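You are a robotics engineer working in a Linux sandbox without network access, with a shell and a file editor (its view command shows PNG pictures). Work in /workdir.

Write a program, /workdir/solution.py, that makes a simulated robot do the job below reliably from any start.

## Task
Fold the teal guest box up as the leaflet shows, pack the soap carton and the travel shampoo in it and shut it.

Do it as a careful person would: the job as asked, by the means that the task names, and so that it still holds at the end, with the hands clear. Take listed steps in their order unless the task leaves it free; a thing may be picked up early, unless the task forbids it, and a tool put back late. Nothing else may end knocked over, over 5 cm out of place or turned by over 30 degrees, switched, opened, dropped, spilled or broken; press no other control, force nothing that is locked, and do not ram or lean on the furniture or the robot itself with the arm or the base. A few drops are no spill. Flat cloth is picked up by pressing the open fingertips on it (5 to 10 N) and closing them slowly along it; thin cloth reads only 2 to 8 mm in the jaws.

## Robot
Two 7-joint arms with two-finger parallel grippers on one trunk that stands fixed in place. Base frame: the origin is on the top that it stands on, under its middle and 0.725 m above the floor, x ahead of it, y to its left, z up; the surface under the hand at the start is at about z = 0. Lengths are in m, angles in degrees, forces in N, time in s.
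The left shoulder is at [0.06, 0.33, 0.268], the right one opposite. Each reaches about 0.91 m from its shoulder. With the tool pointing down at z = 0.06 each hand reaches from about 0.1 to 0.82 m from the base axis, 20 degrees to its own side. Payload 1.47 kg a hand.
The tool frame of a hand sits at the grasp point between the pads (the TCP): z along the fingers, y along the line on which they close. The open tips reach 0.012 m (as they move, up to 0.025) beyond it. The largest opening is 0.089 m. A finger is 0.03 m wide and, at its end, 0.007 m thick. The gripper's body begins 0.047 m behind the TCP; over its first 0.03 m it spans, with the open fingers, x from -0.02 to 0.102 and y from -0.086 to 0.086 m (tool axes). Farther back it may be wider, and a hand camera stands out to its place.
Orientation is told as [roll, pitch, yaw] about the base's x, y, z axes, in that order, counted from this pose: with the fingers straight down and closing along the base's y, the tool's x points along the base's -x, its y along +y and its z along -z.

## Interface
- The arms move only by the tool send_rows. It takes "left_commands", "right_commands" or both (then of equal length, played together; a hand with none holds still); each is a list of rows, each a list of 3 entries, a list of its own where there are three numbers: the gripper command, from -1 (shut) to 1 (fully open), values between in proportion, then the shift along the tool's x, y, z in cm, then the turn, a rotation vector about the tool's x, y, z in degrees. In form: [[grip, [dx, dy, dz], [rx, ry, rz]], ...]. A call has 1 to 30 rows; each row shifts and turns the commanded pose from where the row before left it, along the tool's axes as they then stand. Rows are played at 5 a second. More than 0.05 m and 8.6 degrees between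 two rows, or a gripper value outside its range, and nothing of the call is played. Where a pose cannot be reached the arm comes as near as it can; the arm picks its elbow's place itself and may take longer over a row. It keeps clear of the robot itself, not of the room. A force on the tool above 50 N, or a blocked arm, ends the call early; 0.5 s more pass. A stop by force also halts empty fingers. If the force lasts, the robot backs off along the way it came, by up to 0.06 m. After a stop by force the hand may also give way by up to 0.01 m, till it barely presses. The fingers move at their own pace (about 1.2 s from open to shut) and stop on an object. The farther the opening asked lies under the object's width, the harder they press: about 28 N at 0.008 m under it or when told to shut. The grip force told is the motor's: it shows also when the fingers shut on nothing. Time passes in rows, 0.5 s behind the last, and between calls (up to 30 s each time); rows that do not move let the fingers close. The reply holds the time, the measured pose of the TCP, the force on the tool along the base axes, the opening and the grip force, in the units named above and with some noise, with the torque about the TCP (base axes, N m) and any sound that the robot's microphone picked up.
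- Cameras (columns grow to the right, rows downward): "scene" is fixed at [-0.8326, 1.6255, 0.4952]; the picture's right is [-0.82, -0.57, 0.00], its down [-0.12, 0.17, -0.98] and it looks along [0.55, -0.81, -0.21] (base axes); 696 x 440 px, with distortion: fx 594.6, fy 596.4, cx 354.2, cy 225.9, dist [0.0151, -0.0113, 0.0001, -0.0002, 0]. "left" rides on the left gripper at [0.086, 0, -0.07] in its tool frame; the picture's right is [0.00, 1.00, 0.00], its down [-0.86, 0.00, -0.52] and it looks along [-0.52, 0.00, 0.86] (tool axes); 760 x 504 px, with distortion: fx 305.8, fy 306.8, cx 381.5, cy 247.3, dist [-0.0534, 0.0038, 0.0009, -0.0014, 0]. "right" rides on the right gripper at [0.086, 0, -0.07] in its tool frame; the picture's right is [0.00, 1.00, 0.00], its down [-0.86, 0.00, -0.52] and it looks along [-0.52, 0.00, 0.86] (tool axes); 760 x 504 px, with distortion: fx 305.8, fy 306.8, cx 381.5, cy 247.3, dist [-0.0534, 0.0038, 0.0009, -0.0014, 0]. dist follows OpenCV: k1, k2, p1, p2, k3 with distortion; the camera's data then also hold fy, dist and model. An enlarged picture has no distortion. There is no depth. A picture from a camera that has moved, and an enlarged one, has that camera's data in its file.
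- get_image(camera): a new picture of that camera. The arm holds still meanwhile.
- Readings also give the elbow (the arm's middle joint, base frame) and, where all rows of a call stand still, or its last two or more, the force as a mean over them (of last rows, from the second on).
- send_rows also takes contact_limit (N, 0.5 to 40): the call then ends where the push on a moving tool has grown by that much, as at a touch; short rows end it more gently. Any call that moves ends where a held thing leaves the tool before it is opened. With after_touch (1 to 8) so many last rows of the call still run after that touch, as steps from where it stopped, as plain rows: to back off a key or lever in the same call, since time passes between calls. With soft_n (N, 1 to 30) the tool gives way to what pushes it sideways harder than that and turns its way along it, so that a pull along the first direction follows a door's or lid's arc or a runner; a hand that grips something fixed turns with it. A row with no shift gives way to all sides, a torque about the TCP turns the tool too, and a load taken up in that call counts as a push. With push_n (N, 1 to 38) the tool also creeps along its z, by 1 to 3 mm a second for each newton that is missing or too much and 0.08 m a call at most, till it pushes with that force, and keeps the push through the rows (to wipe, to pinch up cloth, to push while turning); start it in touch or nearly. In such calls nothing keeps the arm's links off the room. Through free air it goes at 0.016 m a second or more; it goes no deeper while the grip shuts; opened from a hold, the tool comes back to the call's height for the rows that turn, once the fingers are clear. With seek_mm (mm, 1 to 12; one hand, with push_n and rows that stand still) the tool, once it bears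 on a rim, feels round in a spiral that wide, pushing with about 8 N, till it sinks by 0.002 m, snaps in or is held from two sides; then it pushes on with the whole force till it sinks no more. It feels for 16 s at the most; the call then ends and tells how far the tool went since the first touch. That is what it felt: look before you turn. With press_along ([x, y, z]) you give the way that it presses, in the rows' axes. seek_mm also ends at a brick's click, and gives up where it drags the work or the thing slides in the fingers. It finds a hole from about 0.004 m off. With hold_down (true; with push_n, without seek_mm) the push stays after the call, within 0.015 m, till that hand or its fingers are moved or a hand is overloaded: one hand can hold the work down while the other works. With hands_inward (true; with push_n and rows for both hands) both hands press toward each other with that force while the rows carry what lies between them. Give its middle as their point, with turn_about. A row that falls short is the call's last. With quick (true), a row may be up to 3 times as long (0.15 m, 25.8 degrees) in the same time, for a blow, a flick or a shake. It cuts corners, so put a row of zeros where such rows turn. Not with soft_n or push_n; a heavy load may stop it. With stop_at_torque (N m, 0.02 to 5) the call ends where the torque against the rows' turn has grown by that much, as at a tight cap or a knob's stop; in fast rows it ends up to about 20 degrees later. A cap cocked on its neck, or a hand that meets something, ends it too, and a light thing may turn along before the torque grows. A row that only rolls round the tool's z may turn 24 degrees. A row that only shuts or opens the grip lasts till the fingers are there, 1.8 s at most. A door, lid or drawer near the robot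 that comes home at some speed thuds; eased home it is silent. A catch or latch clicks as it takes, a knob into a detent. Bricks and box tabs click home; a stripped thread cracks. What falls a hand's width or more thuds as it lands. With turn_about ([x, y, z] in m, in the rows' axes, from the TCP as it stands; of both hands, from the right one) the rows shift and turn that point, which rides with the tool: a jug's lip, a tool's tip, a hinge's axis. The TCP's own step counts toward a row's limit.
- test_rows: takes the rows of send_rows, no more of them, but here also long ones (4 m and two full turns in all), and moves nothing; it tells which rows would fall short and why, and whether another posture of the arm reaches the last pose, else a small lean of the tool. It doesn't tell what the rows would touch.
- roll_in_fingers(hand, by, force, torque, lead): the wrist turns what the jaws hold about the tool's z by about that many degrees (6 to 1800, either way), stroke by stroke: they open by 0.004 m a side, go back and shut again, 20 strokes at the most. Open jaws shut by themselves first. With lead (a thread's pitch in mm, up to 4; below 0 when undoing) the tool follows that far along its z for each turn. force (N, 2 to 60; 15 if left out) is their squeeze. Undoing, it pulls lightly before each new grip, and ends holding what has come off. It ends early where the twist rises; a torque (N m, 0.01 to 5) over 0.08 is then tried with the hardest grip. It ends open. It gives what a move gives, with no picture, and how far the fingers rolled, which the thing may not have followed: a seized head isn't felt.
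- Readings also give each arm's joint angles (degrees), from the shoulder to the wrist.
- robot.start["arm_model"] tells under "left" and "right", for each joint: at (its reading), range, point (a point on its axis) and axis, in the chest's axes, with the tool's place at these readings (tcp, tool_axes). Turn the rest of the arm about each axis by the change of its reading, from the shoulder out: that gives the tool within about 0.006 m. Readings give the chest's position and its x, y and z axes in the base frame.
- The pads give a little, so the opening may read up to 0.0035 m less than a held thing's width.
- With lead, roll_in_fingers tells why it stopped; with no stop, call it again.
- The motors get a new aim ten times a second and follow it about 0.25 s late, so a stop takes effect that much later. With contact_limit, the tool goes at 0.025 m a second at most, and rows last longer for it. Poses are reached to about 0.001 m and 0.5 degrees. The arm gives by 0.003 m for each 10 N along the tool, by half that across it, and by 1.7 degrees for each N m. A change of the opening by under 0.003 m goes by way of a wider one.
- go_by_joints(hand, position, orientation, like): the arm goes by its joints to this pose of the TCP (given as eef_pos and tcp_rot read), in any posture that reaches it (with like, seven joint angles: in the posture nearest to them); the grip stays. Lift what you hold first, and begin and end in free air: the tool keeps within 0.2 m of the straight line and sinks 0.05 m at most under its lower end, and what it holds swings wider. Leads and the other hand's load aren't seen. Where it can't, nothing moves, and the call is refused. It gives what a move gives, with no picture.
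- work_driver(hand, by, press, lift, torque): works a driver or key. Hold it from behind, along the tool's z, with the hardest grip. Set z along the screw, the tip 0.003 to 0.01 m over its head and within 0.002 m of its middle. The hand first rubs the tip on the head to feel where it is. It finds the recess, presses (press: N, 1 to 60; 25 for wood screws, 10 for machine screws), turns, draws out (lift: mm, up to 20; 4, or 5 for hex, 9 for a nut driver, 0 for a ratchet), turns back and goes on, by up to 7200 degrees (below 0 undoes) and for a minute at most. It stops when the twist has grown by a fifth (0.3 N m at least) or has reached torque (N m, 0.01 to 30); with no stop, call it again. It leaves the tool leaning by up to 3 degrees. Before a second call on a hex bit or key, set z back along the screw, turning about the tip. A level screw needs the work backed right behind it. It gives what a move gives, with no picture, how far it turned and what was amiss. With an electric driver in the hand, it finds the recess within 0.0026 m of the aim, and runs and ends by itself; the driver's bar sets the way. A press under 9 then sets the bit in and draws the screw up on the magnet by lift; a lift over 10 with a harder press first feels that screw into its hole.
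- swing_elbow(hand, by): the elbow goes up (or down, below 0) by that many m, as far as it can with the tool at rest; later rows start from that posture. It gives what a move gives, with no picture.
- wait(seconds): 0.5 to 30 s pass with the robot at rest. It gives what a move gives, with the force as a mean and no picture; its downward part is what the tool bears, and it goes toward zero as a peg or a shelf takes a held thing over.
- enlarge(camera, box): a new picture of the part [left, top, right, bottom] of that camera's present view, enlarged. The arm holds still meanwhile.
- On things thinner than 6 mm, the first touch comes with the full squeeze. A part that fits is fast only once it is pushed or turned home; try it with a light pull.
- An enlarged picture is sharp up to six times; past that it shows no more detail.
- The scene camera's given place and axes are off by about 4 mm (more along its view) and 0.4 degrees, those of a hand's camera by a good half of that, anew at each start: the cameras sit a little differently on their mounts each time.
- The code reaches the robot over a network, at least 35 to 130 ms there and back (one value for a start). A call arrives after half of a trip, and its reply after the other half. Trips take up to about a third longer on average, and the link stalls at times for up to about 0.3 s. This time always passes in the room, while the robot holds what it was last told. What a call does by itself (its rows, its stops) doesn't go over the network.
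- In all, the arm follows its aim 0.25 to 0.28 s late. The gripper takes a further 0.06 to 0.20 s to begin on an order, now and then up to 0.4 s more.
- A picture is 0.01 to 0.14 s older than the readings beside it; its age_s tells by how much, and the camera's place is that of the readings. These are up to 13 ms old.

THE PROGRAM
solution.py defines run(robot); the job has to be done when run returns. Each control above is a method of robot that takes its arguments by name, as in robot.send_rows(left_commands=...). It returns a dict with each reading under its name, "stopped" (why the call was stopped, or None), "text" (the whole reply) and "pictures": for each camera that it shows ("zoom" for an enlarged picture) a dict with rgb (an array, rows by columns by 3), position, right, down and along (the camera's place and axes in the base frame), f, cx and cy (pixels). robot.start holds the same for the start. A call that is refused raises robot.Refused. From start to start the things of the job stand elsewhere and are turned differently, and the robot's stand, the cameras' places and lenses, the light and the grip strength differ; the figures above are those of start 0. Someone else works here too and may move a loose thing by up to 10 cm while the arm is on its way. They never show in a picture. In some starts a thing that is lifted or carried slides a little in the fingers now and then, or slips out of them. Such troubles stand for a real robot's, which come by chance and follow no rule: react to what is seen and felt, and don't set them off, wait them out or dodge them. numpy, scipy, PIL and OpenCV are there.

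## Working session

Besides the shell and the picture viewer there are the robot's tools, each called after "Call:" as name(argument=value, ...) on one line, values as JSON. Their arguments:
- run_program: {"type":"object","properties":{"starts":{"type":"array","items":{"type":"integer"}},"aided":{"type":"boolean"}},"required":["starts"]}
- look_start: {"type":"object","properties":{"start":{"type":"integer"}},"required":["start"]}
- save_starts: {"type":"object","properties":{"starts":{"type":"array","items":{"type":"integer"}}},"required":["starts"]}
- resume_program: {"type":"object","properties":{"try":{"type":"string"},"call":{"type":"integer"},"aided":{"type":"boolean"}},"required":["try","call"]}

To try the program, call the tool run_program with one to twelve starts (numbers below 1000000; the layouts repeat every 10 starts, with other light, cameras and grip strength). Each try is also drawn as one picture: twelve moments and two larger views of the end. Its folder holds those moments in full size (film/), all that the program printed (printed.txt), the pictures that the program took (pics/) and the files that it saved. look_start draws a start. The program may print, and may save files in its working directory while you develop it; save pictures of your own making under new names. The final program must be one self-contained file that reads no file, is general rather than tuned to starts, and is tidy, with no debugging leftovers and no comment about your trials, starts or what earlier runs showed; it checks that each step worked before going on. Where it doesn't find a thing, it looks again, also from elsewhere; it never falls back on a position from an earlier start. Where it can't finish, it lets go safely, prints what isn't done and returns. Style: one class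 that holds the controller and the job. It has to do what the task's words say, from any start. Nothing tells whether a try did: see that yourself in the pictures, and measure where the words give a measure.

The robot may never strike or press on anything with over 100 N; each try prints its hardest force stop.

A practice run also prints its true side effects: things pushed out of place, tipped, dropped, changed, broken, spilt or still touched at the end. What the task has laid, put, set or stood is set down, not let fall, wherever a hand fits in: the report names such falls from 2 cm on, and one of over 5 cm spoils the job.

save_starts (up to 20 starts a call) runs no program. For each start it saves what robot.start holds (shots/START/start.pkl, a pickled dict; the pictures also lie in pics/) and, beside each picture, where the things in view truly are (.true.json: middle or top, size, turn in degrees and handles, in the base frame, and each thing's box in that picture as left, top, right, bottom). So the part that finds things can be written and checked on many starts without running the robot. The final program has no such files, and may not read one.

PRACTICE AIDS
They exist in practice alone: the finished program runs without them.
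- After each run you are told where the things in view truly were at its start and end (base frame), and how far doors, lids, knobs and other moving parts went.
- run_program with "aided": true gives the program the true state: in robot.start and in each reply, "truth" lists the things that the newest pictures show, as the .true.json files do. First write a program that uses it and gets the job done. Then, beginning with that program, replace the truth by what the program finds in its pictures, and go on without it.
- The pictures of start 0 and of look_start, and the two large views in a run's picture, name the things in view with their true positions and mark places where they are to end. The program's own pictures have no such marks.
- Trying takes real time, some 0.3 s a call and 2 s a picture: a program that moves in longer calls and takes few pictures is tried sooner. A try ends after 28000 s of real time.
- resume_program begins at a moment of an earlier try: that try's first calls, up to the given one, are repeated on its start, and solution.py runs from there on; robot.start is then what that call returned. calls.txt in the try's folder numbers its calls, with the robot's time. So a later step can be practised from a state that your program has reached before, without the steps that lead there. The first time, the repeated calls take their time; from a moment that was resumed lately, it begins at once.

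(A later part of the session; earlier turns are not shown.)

```bash
cd /workdir; sed -n 1,260p solution.py
```

```text
"""Folds the teal guest box from its flat blank, packs soap and shampoo, and shuts it.

World lengths are in metres. Places on the box are in millimetres in the box's own frame:
u to its right, v towards the lid, z up, from the middle of its floor.
"""
import re
from collections import namedtuple
from contextlib import suppress
from functools import lru_cache
from itertools import product

import cv2
import numpy as np
from scipy.optimize import minimize
from scipy.spatial.transform import Rotation

HANDS = ("left", "right")
SIDE = {"left": 1, "right": -1}
OTHER = {"left": "right", "right": "left"}
X, Y, Z = np.eye(3)
OPEN = 0.089
FINGER = 0.03               # a finger's width
ROW_TIME = 0.2
FRONT_LIMIT = 0.37          # the blank stays behind this x: the leaflet or the table's edge is there
CARRY_LIMIT = 0.3           # what a hand carries stays behind this x, so that it is over the table
DRAG_FOLLOWS = 0.68         # the share of a dragging stroke that the blank follows
PRELOAD = 0.0025
FLAT_WORK, FRONT_WORK, BOX_WORK = 0.19, 0.26, 0.29      # x of the box's middle at three stages of the job
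# Card springs back: how far each kind of flap is creased, where it should rest then, and the least that will do.
Crease = namedtuple("Crease", "angle rest least")
CREASES = {"front": Crease(170, 83, 76), "front ear": Crease(168, 88, 68), "back ear": Crease(161, 85, 72),
           "inner": Crease(97, 39, 28), "wing": Crease(179, 94, 84), "tuck": Crease(103, 54, 40)}
SPRING = 0.6                # the share of any further creasing that stays
SIDE_WALL = ("outer", "rim", "inner", "front ear", "back ear")      # what a finished side wall is made of
SPRUNG = {"outer": 54, "rim": 46, "inner": 64}      # how a rolled side wall rests if its tabs have not caught
HELD = 10                   # the lid leans this far from upright while its wings are creased
CLOSING = (0.27, 0.11, 86)  # to be shut, the box stands at this x and y and is turned this far, its front to one hand
AJAR = 58                   # the lid leans this far from upright while its tuck flap is bent in
SHUT, PROPPED = (92, 84), (73, 98)      # the lid's lean and the tuck flap's angle: home, or with a wing on the contents
ITEMS = {"soap": (0.082, 0.052, 0.024), "shampoo": (0.103, 0.042, 0.022)}
ENOUGH_OF = {"soap": 2000, "shampoo": 380}      # how well the views must bear an item out, in pixels of its colour
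GOOD_FIT = 0.67             # the share of the box's outline that a view must bear out
ELBOW_ROOM = 0.425          # the elbows stay this near the middle: a wall may stand beside an arm
MOST_SWING = 44             # the arm does not keep its elbow swung farther than this
# Grasps by how far the hand leans: how far from an item's middle it takes hold, and by how much it opens wider.
LEANS = {0: (0.0, 0.026), 15: (0.0, 0.026), 30: (0.02, 0.026), 42: (0.02, 0.022), 52: (0.026, 0.016), 62: (0.028, 0.016)}
MOUNT_DOUBT = (0.0025, 0.0025, 0.004, 0.005, 0.005, 0.005)   # how far (m, radians) a hand's camera may sit askew
# Where the fingertips go to look round: x, distance from the middle, z, and how far the camera is turned outward.
# The last figure is the share of an item's pixels that will do by then.
VIEWPOINTS = ((0.3, 0.16, 0.24, 0, 1), (0.29, 0.14, 0.21, 90, 1), (0.29, 0.48, 0.26, 0, 1), (0.3, 0.3, 0.3, -35, 1),
              (0.25, 0.6, 0.22, 10, 1), (0.37, 0.15, 0.33, 25, 0.35))
POLE = (np.array([0.0, 0.0, 0.1]), np.array([-0.1, 0.0, 0.7]))

# A hand's state: the point midway between the fingertips, the tool's axes, and the opening.
Pose = namedtuple("Pose", "tip axes gap")
# A hand camera's view: its place, axes and lens, and maps of what is hidden, teal's edges, each colour and brightness.
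View = namedtuple("View", "hand place axes lens hidden slopes colours light")
# Soap or shampoo as it lies: its middle, the heading of its length, its length, width and height, and its label's side.
Item = namedtuple("Item", "centre yaw size label")
# A hold on an item: the hand's pose as it took it, over which end its camera is, and how far it leans.
Grip = namedtuple("Grip", "name hand grasp camera lean")

# A panel of the flat blank: what it hangs on, a point of that crease, the way out from it, its outline.
Panel = namedtuple("Panel", "parent crease out outline")
Edges = namedtuple("Edges", "outline panel point out cut")
CARD = 1.9
HALF_U, HALF_V, WALL = 90.6, 58.3, 58.3


def draw_blank():
    def both_sides(half):
        return half + [(-u, v) for u, v in half[::-1]]

    notch = [(11 * np.cos(a), -116.6 + 11 * np.sin(a)) for a in (1.3, 0.8, 0.4, 0.0)]
    corner = [(56.2 + 22 * np.cos(a), 262 + 22 * np.sin(a)) for a in np.linspace(0, np.pi / 2, 5)]
    blank = {
        "floor": Panel(None, (0, 0), (0, 1), both_sides([(90.75, -58.5), (90.75, 58.5)])),
        "front": Panel("floor", (0, -58.5), (0, -1), both_sides(notch + [(88.5, -116.6), (88.5, -58.5)])),
        "back": Panel("floor", (0, 58.5), (0, 1), both_sides([(88.5, 58.5), (88.5, 116.5)])),
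        "lid": Panel("back", (0, 116.5), (0, 1), both_sides([(82.5, 116.5), (82.5, 231.3)])),
        "tuck": Panel("lid", (0, 231.3), (0, 1), both_sides([(78.2, 231.3)] + corner)),
    }
    ear = [(88.5, 60.5), (138, 61), (142.8, 65), (142.8, 98.9), (118, 112.8), (88.5, 114.9)]
    wing = [(82.5, 119.8), (92, 121.1), (101, 126), (110, 134), (122.8, 150.5), (132.3, 167.8), (132.3, 209), (82.5, 227)]
    for side in (1, -1):
        for name, parent, crease, outline in (
                ("front ear", "front", (88.5, -88), [(u, -v) for u, v in ear]),
                ("back ear", "back", (88.5, 88), ear),
                ("outer", "floor", (90.75, 0), [(90.75, -59.2), (148.9, -59.2), (148.9, 59.2), (90.75, 59.2)]),
                ("rim", ("outer", side), (148.9, 0), [(148.9, -57), (153.6, -56), (153.6, 56), (148.9, 57)]),
                ("inner", ("rim", side), (153.6, 0), [(153.6, -56), (210.4, -53), (210.4, 53), (153.6, 56)]),
                ("wing", "lid", (82.5, 185), wing)):
            blank[name, side] = Panel(parent, (side * crease[0], crease[1]), (side, 0),
                                      [(side * u, v) for u, v in outline][::side])
    return {name: Panel(p.parent, np.r_[p.crease, CARD / 2], np.r_[p.out, 0.0],
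                        np.c_[p.outline, np.full(len(p.outline), CARD / 2)]) for name, p in blank.items()}


def map_blank():
    """A picture of the flat blank, two pixels to the mm, that holds each panel's number."""
    numbers = np.full((1200, 1200), -1, np.int16)
    for number, outline in PANELS + [(-1, slot) for slot in SLOTS]:
        cv2.fillPoly(numbers, [np.round(16 * (2 * outline[:, :2] + 599.5)).astype(np.int32)], number, shift=4)
    return numbers


def panel_at(points):
    column, row = np.clip(np.nan_to_num(2 * points[:, :2]) + 600, 0, 1199).astype(int).T
    return BLANK_MAP[row, column]


def trace_blank():
    """Points along all outlines: the outline's and the panel's number, the way out, and whether it is a cut edge."""
    rows = []
    for index, (number, outline) in enumerate(PANELS + [(NAMES.index("floor"), slot) for slot in SLOTS]):
        for start, end in zip(outline, np.roll(outline, -1, axis=0)):
            count = int(np.ceil(np.linalg.norm(end - start) / 7))
            rows += [np.r_[index, number, start + (end - start) * share, np.cross(end - start, Z)]
                     for share in (np.arange(count) + 0.5) / max(count, 1)]
    rows = np.array(rows)
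    outlines, panels, points, outs = rows[:, 0].astype(int), rows[:, 1].astype(int), rows[:, 2:5], rows[:, 5:]
    outs /= np.linalg.norm(outs, axis=1)[:, None]
    outs[panel_at(points + 1.5 * outs) == panels] *= -1
    beyond = panel_at(points + 1.5 * outs)
    parents = np.array([NAMES.index(panel.parent or name) for name, panel in BLANK.items()])
    return Edges(outlines, panels, points, outs, (beyond < 0) | ((parents[beyond] != panels) & (parents[panels] != beyond)))


def hangs_on(name, other):
    return name is not None and (name == other or hangs_on(BLANK[name].parent, other))


BLANK = draw_blank()
NAMES = list(BLANK)
HANGS_ON = np.array([[hangs_on(name, other) for other in NAMES] for name in NAMES])
PANELS = list(enumerate(panel.outline for panel in BLANK.values()))
SLOTS = [np.array([(u * 85.2, v * 21.5, CARD / 2), (u * 89.4, v * 21.5, CARD / 2), (u * 89.4, v * 44.2, CARD / 2),
                   (u * 85.2, v * 44.2, CARD / 2)]) for u in (1, -1) for v in (1, -1)]
BLANK_MAP = map_blank()
EDGES = trace_blank()


@lru_cache(maxsize=None)
def item_parts(name, size, label):
    """The corners of an item's convex parts about its middle, and whether each part has the item's colour.

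    The shampoo has a band of its cap's colour on one face only, on the side `label`.
    """
    def block(xs, ys=(-0.5, 0.5), zs=(-0.5, 0.5)):
        corners = np.array([(x, y, z) for x in xs for y in ys for z in zs]) * ITEMS[name]
        return corners if size[1] > size[2] else corners[:, [0, 2, 1]]

    if name == "soap":
        return [(block((-0.5, 0.5)), 1)]
    cap = np.array([(x * size[0], 0.009 * cosd(a), 0.009 * sind(a)) for x in (0.33, 0.5) for a in range(0, 360, 45)])
    band = np.vstack([block([x], (-0.45, 0.45), [label * z]) for x, z in ((-0.485, 0.35), (-0.385, 0.5))])
    return [(cap, 1), (block((-0.385, 0.33)), 0), (block((-0.485, -0.385)), 0), (band, 1)]


class Failed(Exception):
    """A step did not work and may be tried again."""


class GiveUp(Exception):
    """A step did not work, even when tried again."""


def turn(axis, degrees):
    axis = np.asarray(axis, float)
    return Rotation.from_rotvec(axis / np.linalg.norm(axis) * np.radians(degrees)).as_matrix()


def unit(vector):
    return np.asarray(vector, float) / np.linalg.norm(vector)


def heading(vector):
    return np.degrees(np.arctan2(vector[1], vector[0]))


def wrap(degrees):
    return (degrees + 180.0) % 360.0 - 180.0


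def cosd(degrees):
    return np.cos(np.radians(degrees))


def sind(degrees):
    return np.sin(np.radians(degrees))


def tool(camera, fingers=-Z):
    """Tool axes with the fingers pointing along `fingers` and the camera on the side `camera`."""
    z = unit(fingers)
    x = unit(camera - z * np.dot(camera, z))
    return np.column_stack([x, np.cross(z, x), z])


def finger_length(gap):
    """How far the fingertips reach beyond the TCP; they swing forward as they shut."""
    return np.sqrt(0.0546 ** 2 - (gap / 2 - 0.0089) ** 2) - 0.0293


def tcp_of(pose):
    return pose.tip - pose.axes[:, 2] * finger_length(pose.gap)


def lifted(pose, height):
    return pose._replace(tip=pose.tip + Z * height)


def drawn_back(pose, distance):
    return pose._replace(tip=pose.tip - pose.axes[:, 2] * distance)


def hand_outline(pose):
    """The points of a hand that stand out farthest: fingertips, knuckles, camera, plug and wrist."""
    tips, knuckles = pose.gap / 2 + 0.01, 0.052 + 0.38 * pose.gap
    points = [(0.015, tips, 0.012), (-0.015, tips, 0.012), (0.02, knuckles, -0.05), (-0.02, knuckles, -0.05),
              (0.11, 0.025, -0.08), (-0.058, 0.022, -0.1), (0.04, 0.04, -0.2), (-0.04, 0.04, -0.2)]
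    return tcp_of(pose) + np.array([(x, side * y, z) for side in (1, 0, -1) for x, y, z in points]) @ pose.axes.T


def stand_off(normal):
    """How far (mm) the axis of shut fingers is from a card that they touch; `normal` is in the tool's x, y."""
    x, y = np.abs(normal)
    return CARD / 2 + max(15 * x + 4 * y, 6 * x + 12.5 * y)


def kind(name):
    return name if isinstance(name, str) else name[0]


def springs_back_to(name, degrees):
    return CREASES[kind(name)].rest + SPRING * (degrees - CREASES[kind(name)].angle)


class Job:
    def __init__(self, robot):
        self.robot = robot
        self.reply = robot.start
        self.arm_model = robot.start["arm_model"]
        self.chest = np.array(robot.start["chest position"])
        self.aim = {hand: self.measured(hand) for hand in HANDS}
        self.room = {hand: max(ELBOW_ROOM, SIDE[hand] * self.aim[hand].tip[1]) for hand in HANDS}
        self.work_y, self.roomy_side = 0.0, 1
        for hand in HANDS:
            self.room[hand] += max(0.0, self.crowding(hand, self.joints(hand))[0])
        self.centre, self.axes = None, None
        self.folds, self.last_seen = dict.fromkeys(BLANK, 0.0), dict.fromkeys(BLANK, 0.0)
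        self.mounts = {hand: np.zeros(6) for hand in HANDS}
        self.crease_angles = {name: CREASES[kind(name)].angle for name in BLANK if kind(name) in CREASES}
        self.lost, self.unsure = {"box", *ITEMS}, True
        self.items, self.packed, self.fallen = {}, {}, set()
        self.held, self.grips_tried = None, []
        self.holder, self.clicks, self.rolled, self.locked = None, 0, {}, []

    # ------------------------------------------------------------------ readings
```

```bash
cd /workdir; sed -n 1570,1970p solution.py
```

```text
        self.play({hand: self.line(self.aim[hand], [self.shifted(hand, Z * 0.05)]) for hand in HANDS})
        self.confirm(HANDS[self.roomy_side < 0])

    def set_up_walls(self):
        self.repeat(self.lock_walls, lambda: len(self.locked) == 2, "the side walls do not lock", tries=5)

    # ------------------------------------------------------------------ soap and shampoo

    def item_grasp(self, name, camera, lean):
        """A grasp across an item's width with the camera over one end, the hand leaning towards an end."""
        centre, yaw, (_, width, height), _ = self.items[name]
        along, (offset, slack) = turn(Z, yaw) @ X, LEANS[abs(lean)]
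        if self.locked and self.place_in_box(name) is not None:
            slack = 0.007       # the walls and the other item leave the fingers little room
        tip = centre + along * offset * np.sign(lean)
        tip[2] = (0.011 if lean == 0 else 0.003 + FINGER / 2 * abs(sind(lean))) + max(height - 0.024, 0.0) / 2
        return Pose(tip, turn(np.cross(Z, along), lean) @ tool(camera * along), width + slack)

    def easiest_grasp(self, name):
        """The hand, and the camera's end and the lean as `item_grasp` takes them."""
        across = {hand: np.linalg.norm((self.items[name].centre - self.shoulder(hand))[:2]) for hand in HANDS}
        ways, plans = [], []
        for hand, camera, lean in product(HANDS, (1, -1), {side * lean for lean in LEANS for side in (1, -1)}):
            grasp = self.item_grasp(name, camera, lean)
            failures = sum(hand == tried.hand and np.allclose(grasp.tip, tried.grasp.tip, atol=0.01)
                           and np.allclose(grasp.axes, tried.grasp.axes, atol=0.12) for tried in self.grips_tried)
            effort = abs(lean) + 100 * across[hand] + max(abs(self.wrist_angle(hand, grasp)) - 120, 0) / 10 - 0.1 * camera
            ways.append((failures, effort, hand, camera, lean))
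        for failures, _, hand, camera, lean in sorted(ways):
            grasp = self.item_grasp(name, camera, lean)
            poses = [drawn_back(grasp, 0.08), grasp]
            merit = min(0.7 - across[hand], *map(self.body_clearance, poses))
            if merit > -0.015:
                merit = min(merit, 0.004 - self.best_posture(hand, poses)[0])
            else:
                merit -= 1
            if merit > -0.03:
                self.make_room(hand, grasp.tip)
                merit -= 0.5 * (not all(self.reachable(hand, pose) for pose in poses))
            plans.append((merit - 0.02 * failures, hand, camera, lean))
            if plans[-1][0] > 0:
                break
        return max(plans)[1:]

    def grasp_in_box(self, name):
        """Like `easiest_grasp` for an item inside the box, the camera away from the lid. None if no fingers fit in."""
        centre, yaw = self.items[name][:2]
        camera = 1 if turn(Z, yaw) @ X @ self.axes[:, 1] < 0 else -1
        tip, axes, gap = self.item_grasp(name, camera, 0)
        fingers = tip + np.array([(x, side * (gap / 2 + 0.012), 0) for x in (-0.015, 0.015) for side in (-1, 1)]) @ axes.T
        if np.all(abs(1000 * (fingers - self.centre) @ self.axes[:, :2]) < (85, 55)):
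            return "left" if centre[1] > self.centre[1] else "right", camera, 0
        return None

    def pick(self, name, way):
        """Lifts an item in the given way. Returns the grip on it."""
        self.lost.add(name)
        hand, camera, lean = way
        grasp, width = self.item_grasp(name, camera, lean), self.items[name].size[1]
        self.grips_tried.append(Grip(name, hand, grasp, camera, lean))
        self.make_room(hand, grasp.tip)
        self.travel(hand, drawn_back(grasp, 0.08), 0.1, then=[grasp])
        self.check_item(hand, name)
        grasp = self.item_grasp(name, camera, lean)
        self.move(hand, drawn_back(grasp, 0.045), speed=0.08)
        touched = self.move(hand, grasp, speed=0.025, contact_limit=10)
        if np.linalg.norm(self.measured(hand, grasp.gap).tip - grasp.tip) > 0.006:
            raise Failed(f"a finger came down on the {name}" if touched else f"the {hand} hand does not reach the {name}")
        self.set_gap(hand, width - 0.01)
        if not width - 0.005 < self.width(hand) < width + 0.005:
            self.set_gap(hand, grasp.gap)
            raise Failed(f"the fingers did not take the {name} squarely")
        self.held, self.grips_tried = Grip(name, hand, grasp, camera, lean), []
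        self.move(hand, lifted(drawn_back(self.aim[hand], 0.04 / cosd(lean)), 0.01), speed=0.1)
        self.check_held()
        return self.held

    def check_held(self):
        name = self.held.name
        if self.width(self.held.hand) < self.items[name].size[1] - 0.007:
            self.held = None
            self.fallen.add(name)
            raise Failed(f"the {name} has slipped from the fingers")

    def bring_over(self, pose, height):
        """Carries the held item at `height` to above where the hand's pose is `pose`."""
        hand = self.held.hand
        pose = pose._replace(gap=self.aim[hand].gap)
        self.make_room(hand, pose.tip)
        self.travel(hand, lifted(pose, height - pose.tip[2]), height, then=[pose])
        self.check_held()

    def release(self):
        """Opens the fingers, rises, and looks where the item has come to lie."""
        (name, hand, grasp, camera, _), self.held = self.held, None
        self.fallen.discard(name)
        tip, axes, _ = self.aim[hand]
        centre = tip + axes @ grasp.axes.T @ (self.items[name].centre - grasp.tip)
        self.items[name] = self.items[name]._replace(centre=centre, yaw=heading(camera * axes[:, 0]))
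        self.set_gap(hand, self.items[name].size[1] + 0.006)
        self.rise(hand, 0.1)
        view = self.view(hand)
        self.look(view)
        if not self.find_item([view], name):
            raise Failed(f"the {name} is not to be seen where it was put")
        self.lost.discard(name)

    def put_aside(self):
        """Sets the held item down beside the work place, where nothing else lies."""
        name, hand, grasp = self.held[:3]
        centre = self.items[name].centre
        taken = [(corner, 0.07) for corner in self.centre + self.corners() @ self.axes.T]
        taken += [(spot, 0.09) for spot in self.flat_spots()]
        taken += [(self.items[other].centre, 0.14) for other in ITEMS if other != name]
        plans = []
        for y in np.arange(0.345, max(0.35, self.room[hand] - 0.1), 0.06):
            for bearing in (90, -90, 50, -50):
                x = 0.06 + np.sqrt(max(0.23 ** 2 - (y - 0.33) ** 2, 0.0)) - 0.015 * cosd(bearing)
                place, swing = np.array([x, SIDE[hand] * y, centre[2]]), turn(Z, bearing - heading(grasp.axes[:, 0]))
                pose = Pose(place + swing @ (grasp.tip - centre), swing @ grasp.axes, grasp.gap)
                free = min(np.linalg.norm((place - spot)[:2]) - margin for spot, margin in taken)
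                outward = max(SIDE[hand] * hand_outline(pose)[:, 1]) - self.room[hand]
                crowding = max(self.best_posture(hand, [lifted(pose, 0.05), pose, lifted(pose, 0.09)])[0], outward / 4)
                twist = abs(self.wrist_angle(hand, pose) - self.wrist_angle(hand, grasp))
                plans.append((min(free, 0.0) - max(crowding, 0.0) - 0.02 * y - 0.005 * cosd(bearing) - 3e-5 * twist, pose))
        self.bring_over(max(plans, key=lambda plan: plan[0])[1], max(0.06, self.aim[hand].tip[2]))
        self.touch_down(hand, floor=grasp.tip[2] - 0.004, speed=0.025)
        self.release()

    def out_of_the_way(self, name):
        centre = self.items[name].centre
        return abs(centre[1]) > 0.325 and panel_at(1000 * (centre[None] - self.centre) @ self.axes)[0] < 0

    def clear_place(self):
        def move_away(name):
            self.pick(name, self.easiest_grasp(name))
            self.put_aside()

        for name in ITEMS:
            self.repeat(lambda: move_away(name), lambda: self.out_of_the_way(name), f"the {name} could not be put aside", 7)

    def place_in_box(self, name):
        """How far (mm) an item lies to the right of the box's middle, or None if it is not inside."""
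        u, v, _ = 1000 * self.axes.T @ (self.items[name].centre - self.centre)
        return u if abs(u) < 80 and abs(v) < 50 else None

    def put_in_box(self):
        """Lowers the held item into the free half of the box, lengthwise between the front and the back wall."""
        name, hand, grasp, camera, _ = self.held
        side = -np.sign(sum(self.packed.values())) or SIDE[hand]

        def over(height, slid=0.0):
            place = self.at(side * (55 - 500 * self.items[name].size[1]), 1.5 + 1000 * slid, 1000 * height)
            return Pose(place, tool(-self.axes[:, 1]), self.aim[hand].gap)

        lowest = grasp.tip[2] + CARD / 1000
        self.bring_over(over(lowest), lowest + 0.077)
        view = self.view(hand)
        self.look(view)
        self.move(hand, over(lowest + 0.07, self.slid_in_fingers(view, name, camera)), speed=0.05)
        self.touch_down(hand, floor=lowest - 0.004, speed=0.025)
        self.check_held()
        if self.measured(hand).tip[2] > lowest + 0.03:
            raise Failed(f"the {name} met the box's rim")
        self.release()

    def pack(self):
        """Packs both items. One that has fallen into the box is taken up again and laid down properly."""
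        def pack_one(name):
            if self.place_in_box(name) is None:
                way = self.easiest_grasp(name)
            else:
                way = self.grasp_in_box(name)
                self.fallen.discard(name)
            if way and self.pick(name, way).lean:
                self.put_aside()
            elif way:
                self.put_in_box()

        for name in ITEMS:
            self.repeat(lambda: pack_one(name), lambda: self.place_in_box(name) is not None and name not in self.fallen,
                        f"the {name} could not be packed", tries=9)
            self.packed[name] = self.place_in_box(name)
    # ------------------------------------------------------------------ the lid

    def lid_lean(self):
        """How far the lid leans forward from upright."""
        return self.folds["back"] + self.folds["lid"] - 90

    def leaning(self, lean, tuck=0.0):
        return {"lid": 90 - self.folds["back"] + lean, "tuck": tuck}

    def tuck_grasp(self, side, lean=HELD, tuck=0.0):
        outward = 10 if self.roomy(HANDS[side < 0]) else 5
        axes = tool(side * X, -Y * cosd(outward) - side * X * sind(outward))
        return self.on_panel("tuck", [side * 57, 259, CARD / 2], axes, self.leaning(lean, tuck))

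    def take_lid(self, side):
        """A finger behind the tuck flap's edge stands the lid up; then the hand pinches the flap."""
        hand, grasp, poses = HANDS[side < 0], self.tuck_grasp(side), []
        for lean in np.linspace(min(self.lid_lean(), -10) - 7, 0, 8):
            gap = np.interp(lean, [-25, 0], [OPEN, 0.03])
            along = side * np.interp(lean, [-40, 0], [45 * self.roomy(hand), 45])
            edge = self.on_panel("tuck", [along, 284, 0], folds=self.leaning(lean)).tip
            poses.append(Pose(edge - self.axes[:, 1] * gap / 2 - Z * 0.023, tool(side * self.axes[:, 0]), gap))
        poses.append(grasp._replace(gap=0.02))
        self.make_room(hand, poses[0].tip, grasp.tip)
        self.travel(hand, poses[0], poses[0].tip[2] + 0.05, then=poses)
        self.move(hand, *poses[1:], speed=0.06)
        self.grip_card(hand)
        self.folds.update(self.leaning(HELD))

    def sweep_wing(self, name, angle):
        """Creases a wing of the held lid right round against it; past square the hand turns with it."""
        side, poses = name[1], []
        hand, hinge = HANDS[side < 0], self.on_panel("lid", [side * 82.5, 192, CARD / 2])
        outward, up, forward = (hinge.axes * [side, 1, 1]).T
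        for reached in np.linspace(min(self.folds[name], 70) - 15, angle, 18):
            along = outward * cosd(reached) + forward * sind(reached)
            normal = outward * sind(reached) - forward * cosd(reached)
            away = np.interp(reached, [90, 140], [0, 10])
            axes = tool(outward if reached < 90 else normal, -up * cosd(away) - forward * sind(away))
            poses.append(Pose(hinge.tip + (30 * along + stand_off(normal @ axes[:, :2]) * normal) / 1000, axes, 0.0))
        outside = Pose(hinge.tip + outward * 0.06 + forward * 0.03, poses[0].axes, 0.0)
        self.travel(hand, poses[0], 0.18, then=poses)
        self.move(hand, *poses[1:], speed=0.06, spin=30)
        back = [pose for pose in poses[-2::-1] if np.dot(pose.axes[:, 0], outward) < 0.999]
        self.move(hand, *back, outside, speed=0.06, spin=30)
        self.rise(hand, 0.18)
        self.folds[name] = springs_back_to(name, angle)
        self.confirm(hand)

    def crease_wing(self, side):
        for _ in range(2):
            if not self.stays_up(("wing", side)):
                self.crease_once(("wing", side), self.sweep_wing)

    def crease_lid_flaps(self):
        side = self.roomy_side
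        first, second = HANDS[side < 0], HANDS[side > 0]
        self.bring_to(BOX_WORK, 0.02)
        self.overview(first)
        self.take_lid(side)
        self.crease_wing(-side)
        top, rest, _ = CREASES["tuck"]
        creasing = [self.tuck_grasp(-side, -5 - 43 * share, top * share) for share in np.linspace(0, 1, 12)]
        self.pinch(second, self.tuck_grasp(-side), creasing, gap=0.035)
        self.let_go(first)
        self.crease_wing(side)
        self.move(second, creasing[0], speed=0.06, spin=20)
        self.folds.update(self.leaning(-5))
        front = Pose(self.on_panel("front", [side * 58, -103, CARD / 2]).tip, tool(-side * self.axes[:, 0]), 0.0)
        centre, yaw = np.array([CLOSING[0], side * CLOSING[1], 0.0]), 90 + side * CLOSING[2]
        turning = self.carried_poses(front, centre, yaw)[0]
        self.pinch(first, front, turning, gap=0.03)
        self.move(second, *creasing[1:], creasing[-1], creasing[-1], speed=0.06, spin=20)
        self.move(second, self.tuck_grasp(-side, -30, 75), self.tuck_grasp(-side, -12, rest), speed=0.06, spin=20)
        self.let_go(second, 0.05)
        self.folds.update(self.leaning(-11, rest))
        self.travel(second, Pose(np.array([0.3, -side * 0.22, 0.24]), tool(X), 0.08), 0.24)
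        self.move(first, *turning, lifted(turning[-1], -0.001), speed=0.06, spin=25)
        self.set_frame(centre, yaw)
        self.let_go(first, 0.03)
        self.confirm(second)

    def ready_to_shut(self):
        off = wrap(heading(self.axes[:, 0]) - 90 - self.roomy_side * CLOSING[2])
        return abs(off) < 12 and np.linalg.norm(self.centre[:2] - [CLOSING[0], self.roomy_side * CLOSING[1]]) < 0.03

    def prepare_lid(self):
        self.repeat(self.crease_lid_flaps, self.ready_to_shut, "the lid's flaps could not be creased")

    def lid_presser(self, lean):
        """One fingertip on the lid's back; once the lid is low, the other stands behind the box and backs it."""
        along, back = np.interp(lean, [0, AJAR, 92], [95, 72, 80]), np.interp(lean, [-20, AJAR, 92], [15, 99.3 - AJAR, 8.5])
        axes = turn(self.axes[:, 0], -back) @ tool(self.axes[:, 0] * np.sign(self.axes[0, 0]))
        touch = self.on_panel("lid", [0, 116.3 + along, 0], folds=self.leaning(lean)).tip
        return Pose(touch + axes[:, 1] * np.sign(axes[:, 1] @ self.axes[:, 1]) * 0.04, axes, 0.08)

    def from_the_front(self, point):
        """Open fingers that lean away from the box's front, their near corners either side of `point`."""
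        axes = turn(self.axes[:, 0], 28) @ tool(-self.axes[:, 1])
        return Pose(point + axes[:, 0] * FINGER / 2, axes, 0.06)

    def shut_lid(self):
        """One hand lowers the lid; the other keeps the box from sliding and then bends the tuck flap in."""
        pusher, presser = HANDS[self.roomy_side < 0], HANDS[self.roomy_side > 0]
        stop = self.from_the_front(self.on_panel("front", [0, -100, -2.5]).tip)
        aside = self.from_the_front(self.at(0, -105, 42))
        high = self.from_the_front(self.at(0, -105, 135))
        self.travel(pusher, high, 0.12, then=[aside, stop, aside])
        self.check_box(pusher)
        stop = self.from_the_front(self.on_panel("front", [0, -100, -2.5]).tip)
        self.move(pusher, aside, stop, speed=0.08)
        lowering = [self.lid_presser(lean) for lean in np.linspace(self.lid_lean() - 14, AJAR, 14)]
        self.travel(presser, lowering[0], 0.23, then=lowering + [self.lid_presser(92)])
        self.move(presser, *lowering[1:], speed=0.06, spin=20)
        self.move(pusher, aside, high, speed=0.08)
        self.folds.update(self.leaning(AJAR, self.folds["tuck"]))
        if not self.look(self.view(pusher)) or self.lid_lean() < AJAR - 8:
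            self.move(presser, *lowering[-2::-1], speed=0.06, spin=20)
            raise Failed("the lid's wings do not enter the box")
        bending = [self.from_the_front(self.on_panel("tuck", [0, 274, 0], folds=self.leaning(AJAR, tuck)).tip)
                   for tuck in np.linspace(self.folds["tuck"] - 20, 108, 14)]
        self.move(pusher, *bending, speed=0.04)
        self.move(presser, *[self.lid_presser(lean) for lean in (62, 65, 68)], speed=0.03, spin=15)
        self.move(pusher, self.shifted(pusher, -self.axes[:, 1] * 0.05 + Z * 0.015), high, speed=0.06)
        self.move(presser, *[self.lid_presser(lean) for lean in (76, 82, 87, 93, 93)], speed=0.025, spin=15)
        self.move(presser, self.shifted(presser, self.axes[:, 1] * 0.004 + Z * 0.02), speed=0.03)
        self.rise(presser, 0.16)
        self.check_lid(pusher)

    def check_lid(self, hand):
        """From the front, a lid that rests on the contents looks much like a shut one: the better fit counts."""
        view, fits = self.view(hand), []
        for lean, tuck in (SHUT, PROPPED):
            self.folds = {**self.folds, **self.leaning(lean, tuck)}
            self.last_seen = dict(self.folds)
            found, looked_for = self.follow_box([view])
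            fits.append((self.cover([view], self.traced(self.folds), self.place()), found >= max(18, GOOD_FIT * looked_for),
                         self.centre, self.axes, self.folds))
        _, borne_out, self.centre, self.axes, self.folds = max(fits, key=lambda fit: fit[0])
        self.last_seen = dict(self.folds)
        if not borne_out:
            raise Failed("the box does not look shut")

    def close_box(self):
        self.repeat(self.shut_lid, lambda: self.lid_lean() > 82, "the lid does not stay shut", tries=2)

    # ------------------------------------------------------------------ the job

    def repeat(self, action, done, trouble, tries=3):
        """Does `action` till `done()` holds. After each mishap the hands let go and all is looked at anew."""
        for tries_left in range(tries, -1, -1):
            try:
                if self.unsure:
                    self.hands_off()
                    self.survey()
                    self.unsure = False
                if done():
                    return
                if tries_left:
                    action()
            except (Failed, self.robot.Refused) as mishap:
                print(f"Looking again: {mishap}.")
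                self.lost.add("box")
                self.unsure = True
        raise GiveUp(trouble)

    def hands_off(self):
        """Sets down or lets go of whatever the hands hold, and lifts them clear."""
        if self.held:
            with suppress(Failed):
                self.check_held()
                self.put_aside()
        if self.held:
            self.touch_down(self.held.hand, floor=0.004, speed=0.025)
            with suppress(Failed):
                self.release()
        for hand in HANDS:
            self.resync(hand)
            if 0.0008 < self.width(hand) < 0.01:
                self.set_gap(hand, 0.035)
        for hand in HANDS:
            self.rise(hand, self.clear_height())
        apart = self.aim["left"].tip - self.aim["right"].tip
        if np.linalg.norm(apart) < 0.2:
            aside = 0.04 * unit(apart * [1, 1, 0])
            forward = X * np.clip(0.29 - min(pose.tip[0] for pose in self.aim.values()), 0.0, 0.07)
            self.play({hand: self.line(self.aim[hand], [self.shifted(hand, forward + SIDE[hand] * aside)]) for hand in HANDS})

    def find_things(self):
        """Finds all things, and chooses the work place: an arm has room as far out as it stood or a thing lies."""
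        self.repeat(self.survey, lambda: not self.lost, "the hands cannot look round")
        for hand in HANDS:
            self.room[hand] = max(self.room[hand], *(SIDE[hand] * item.centre[1] + 0.05 for item in self.items.values()))
        self.work_y = 0.025 * sum(SIDE[hand] for hand in HANDS if self.roomy(hand))
        self.roomy_side = 1 if self.work_y >= 0 else -1

    def do(self):
        steps = [("find the box, the soap and the shampoo", self.find_things),
                 ("clear the work place", self.clear_place),
                 ("crease the front wall", self.crease_front_wall),
                 ("crease the front ears", self.crease_front_ears),
                 ("crease the back ears and the side walls", self.crease_side_flaps),
                 ("set up and lock the walls", self.set_up_walls),
                 ("pack the soap and the shampoo", self.pack),
                 ("crease the lid's flaps", self.prepare_lid),
                 ("shut the lid", self.close_box)]
        try:
            while steps:
                steps[0][1]()
                steps.pop(0)
            print("The box is folded, packed and shut.")
        except GiveUp as trouble:
            print(f"Stopped: {trouble}. Not done: {'; '.join(what for what, _ in steps)}.")
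        self.hands_off()


def run(robot):
    Job(robot).do()
```

```bash
cd /workdir; sed -n 340,385p runs/051_start1001/calls.txt | cut -c1-200; cat runs/051_start1001/pics/368_left.json | head -c 900
```

```text
340 618.9 s send_rows
341 619.8 s send_rows
342 625.4 s send_rows
343 625.6 s get_image
344 626.5 s send_rows
345 630.5 s send_rows
346 631.9 s send_rows
347 633.1 s send_rows
348 633.3 s get_image
349 635.7 s send_rows
350 637.3 s send_rows
351 637.4 s get_image
352 641.0 s send_rows
353 644.9 s send_rows
354 647.1 s send_rows
355 648.1 s send_rows
356 649.0 s go_by_joints
357 651.3 s send_rows
358 656.9 s send_rows
359 661.4 s send_rows
360 662.6 s send_rows
361 663.4 s go_by_joints
362 663.6 s get_image
363 664.8 s send_rows
364 665.7 s go_by_joints
365 667.9 s send_rows
366 669.1 s go_by_joints
367 669.3 s get_image
368 670.6 s send_rows
369 673.2 s send_rows
370 675.6 s send_rows
371 676.9 s send_rows
372 678.6 s send_rows
373 684.2 s send_rows
374 688.7 s send_rows
375 689.7 s send_rows
376 689.9 s get_image
377 691.5 s send_rows
378 697.2 s send_rows
379 697.3 s get_image
380 698.7 s send_rows
381 701.4 s send_rows
382 706.8 s send_rows
383 708.7 s send_rows
384 712.3 s send_rows
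385 713.7 s send_rows
{"position": [0.3863, 0.1609, 0.3228], "right": [0.0047, -1.0, -0.0017], "down": [-0.8554, -0.0048, 0.518], "along": [-0.5181, -0.0009, -0.8554], "f": 305.8, "cx": 381.5, "cy": 247.3, "fy": 306.8, "dist": [-0.0534, 0.0038, 0.0009, -0.0014, 0], "model": "radial", "age_s": 0.049}
```

```bash
cd /workdir; cat > /tmp/sheet.py <<'EOF'
import glob, sys, cv2, numpy as np, os
d=sys.argv[1]
fs=sorted(glob.glob(d+'/pics/*.png'), key=lambda f:int(os.path.basename(f).split('_')[0]))[-24:]
ims=[]
for f in fs:
    im=cv2.resize(cv2.imread(f),(253,168)); cv2.putText(im,os.path.basename(f)[:-4],(3,14),0,0.5,(0,0,255),1); ims.append(im)
cv2.imwrite('/tmp/sheet_051.png',np.vstack([np.hstack(ims[i:i+6]) for i in range(0,24,6)]))
EOF
python3 /tmp/sheet.py runs/051_start1001
```

```text
(no output)
```

View /tmp/sheet_051.png

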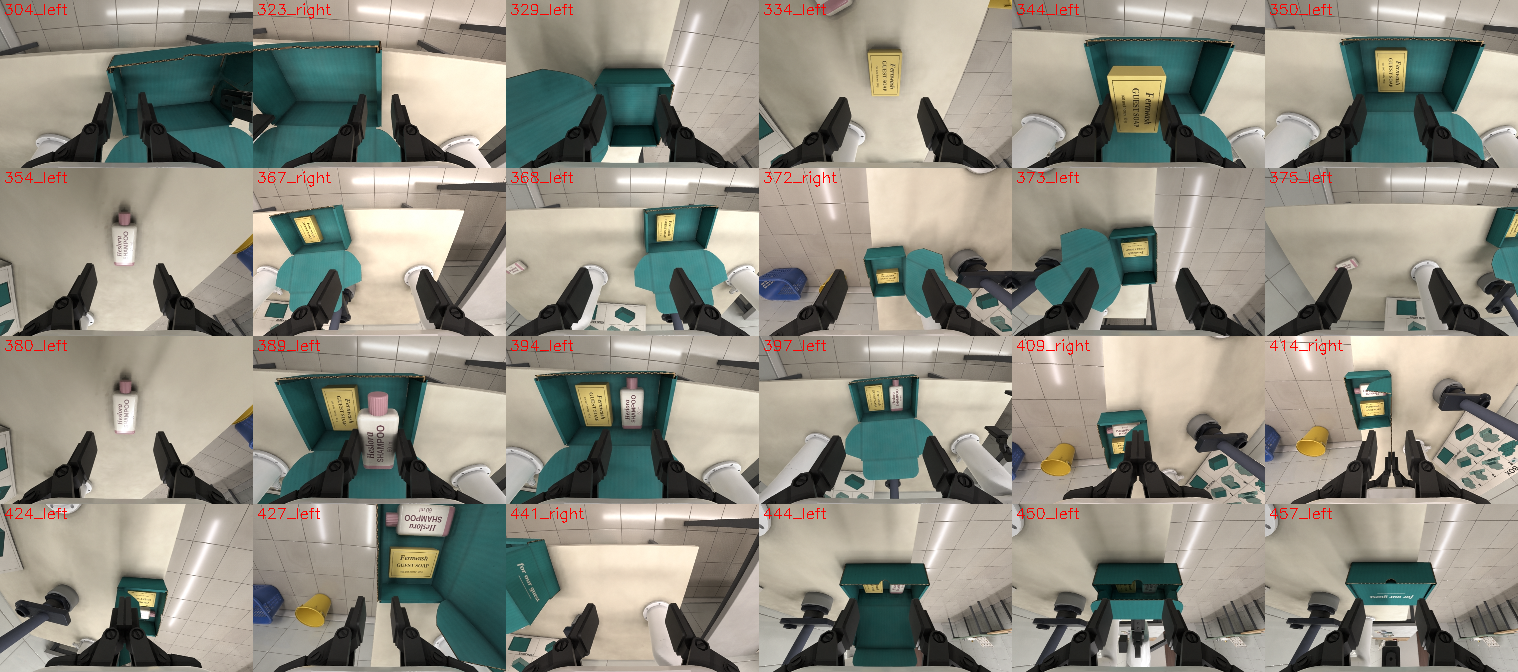

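```bash
cd /workdir; cat > /tmp/sheet2.py <<'EOF'
import glob, sys, cv2, numpy as np, os
rows=[]
ds=sorted(glob.glob('runs/%s_start*'%sys.argv[1]))
ims=[]
for d in ds:
    fs=sorted(glob.glob(d+'/pics/*.png'), key=lambda f:int(os.path.basename(f).split('_')[0]))
    for f in (fs[-3],fs[-1]):
        im=cv2.imread(f)[130:370,200:560]
        im=cv2.resize(im,(270,180)); cv2.putText(im,d.split('start')[1]+' '+os.path.basename(f)[:-4],(3,14),0,0.5,(0,0,255),1); ims.append(im)
while len(ims)%6: ims.append(np.zeros_like(ims[0]))
cv2.imwrite('/tmp/sheet_%s_b.png'%sys.argv[1],np.vstack([np.hstack(ims[i:i+6]) for i in range(0,len(ims),6)]))
EOF
python3 /tmp/sheet2.py 051
```

```text
(no output)
```

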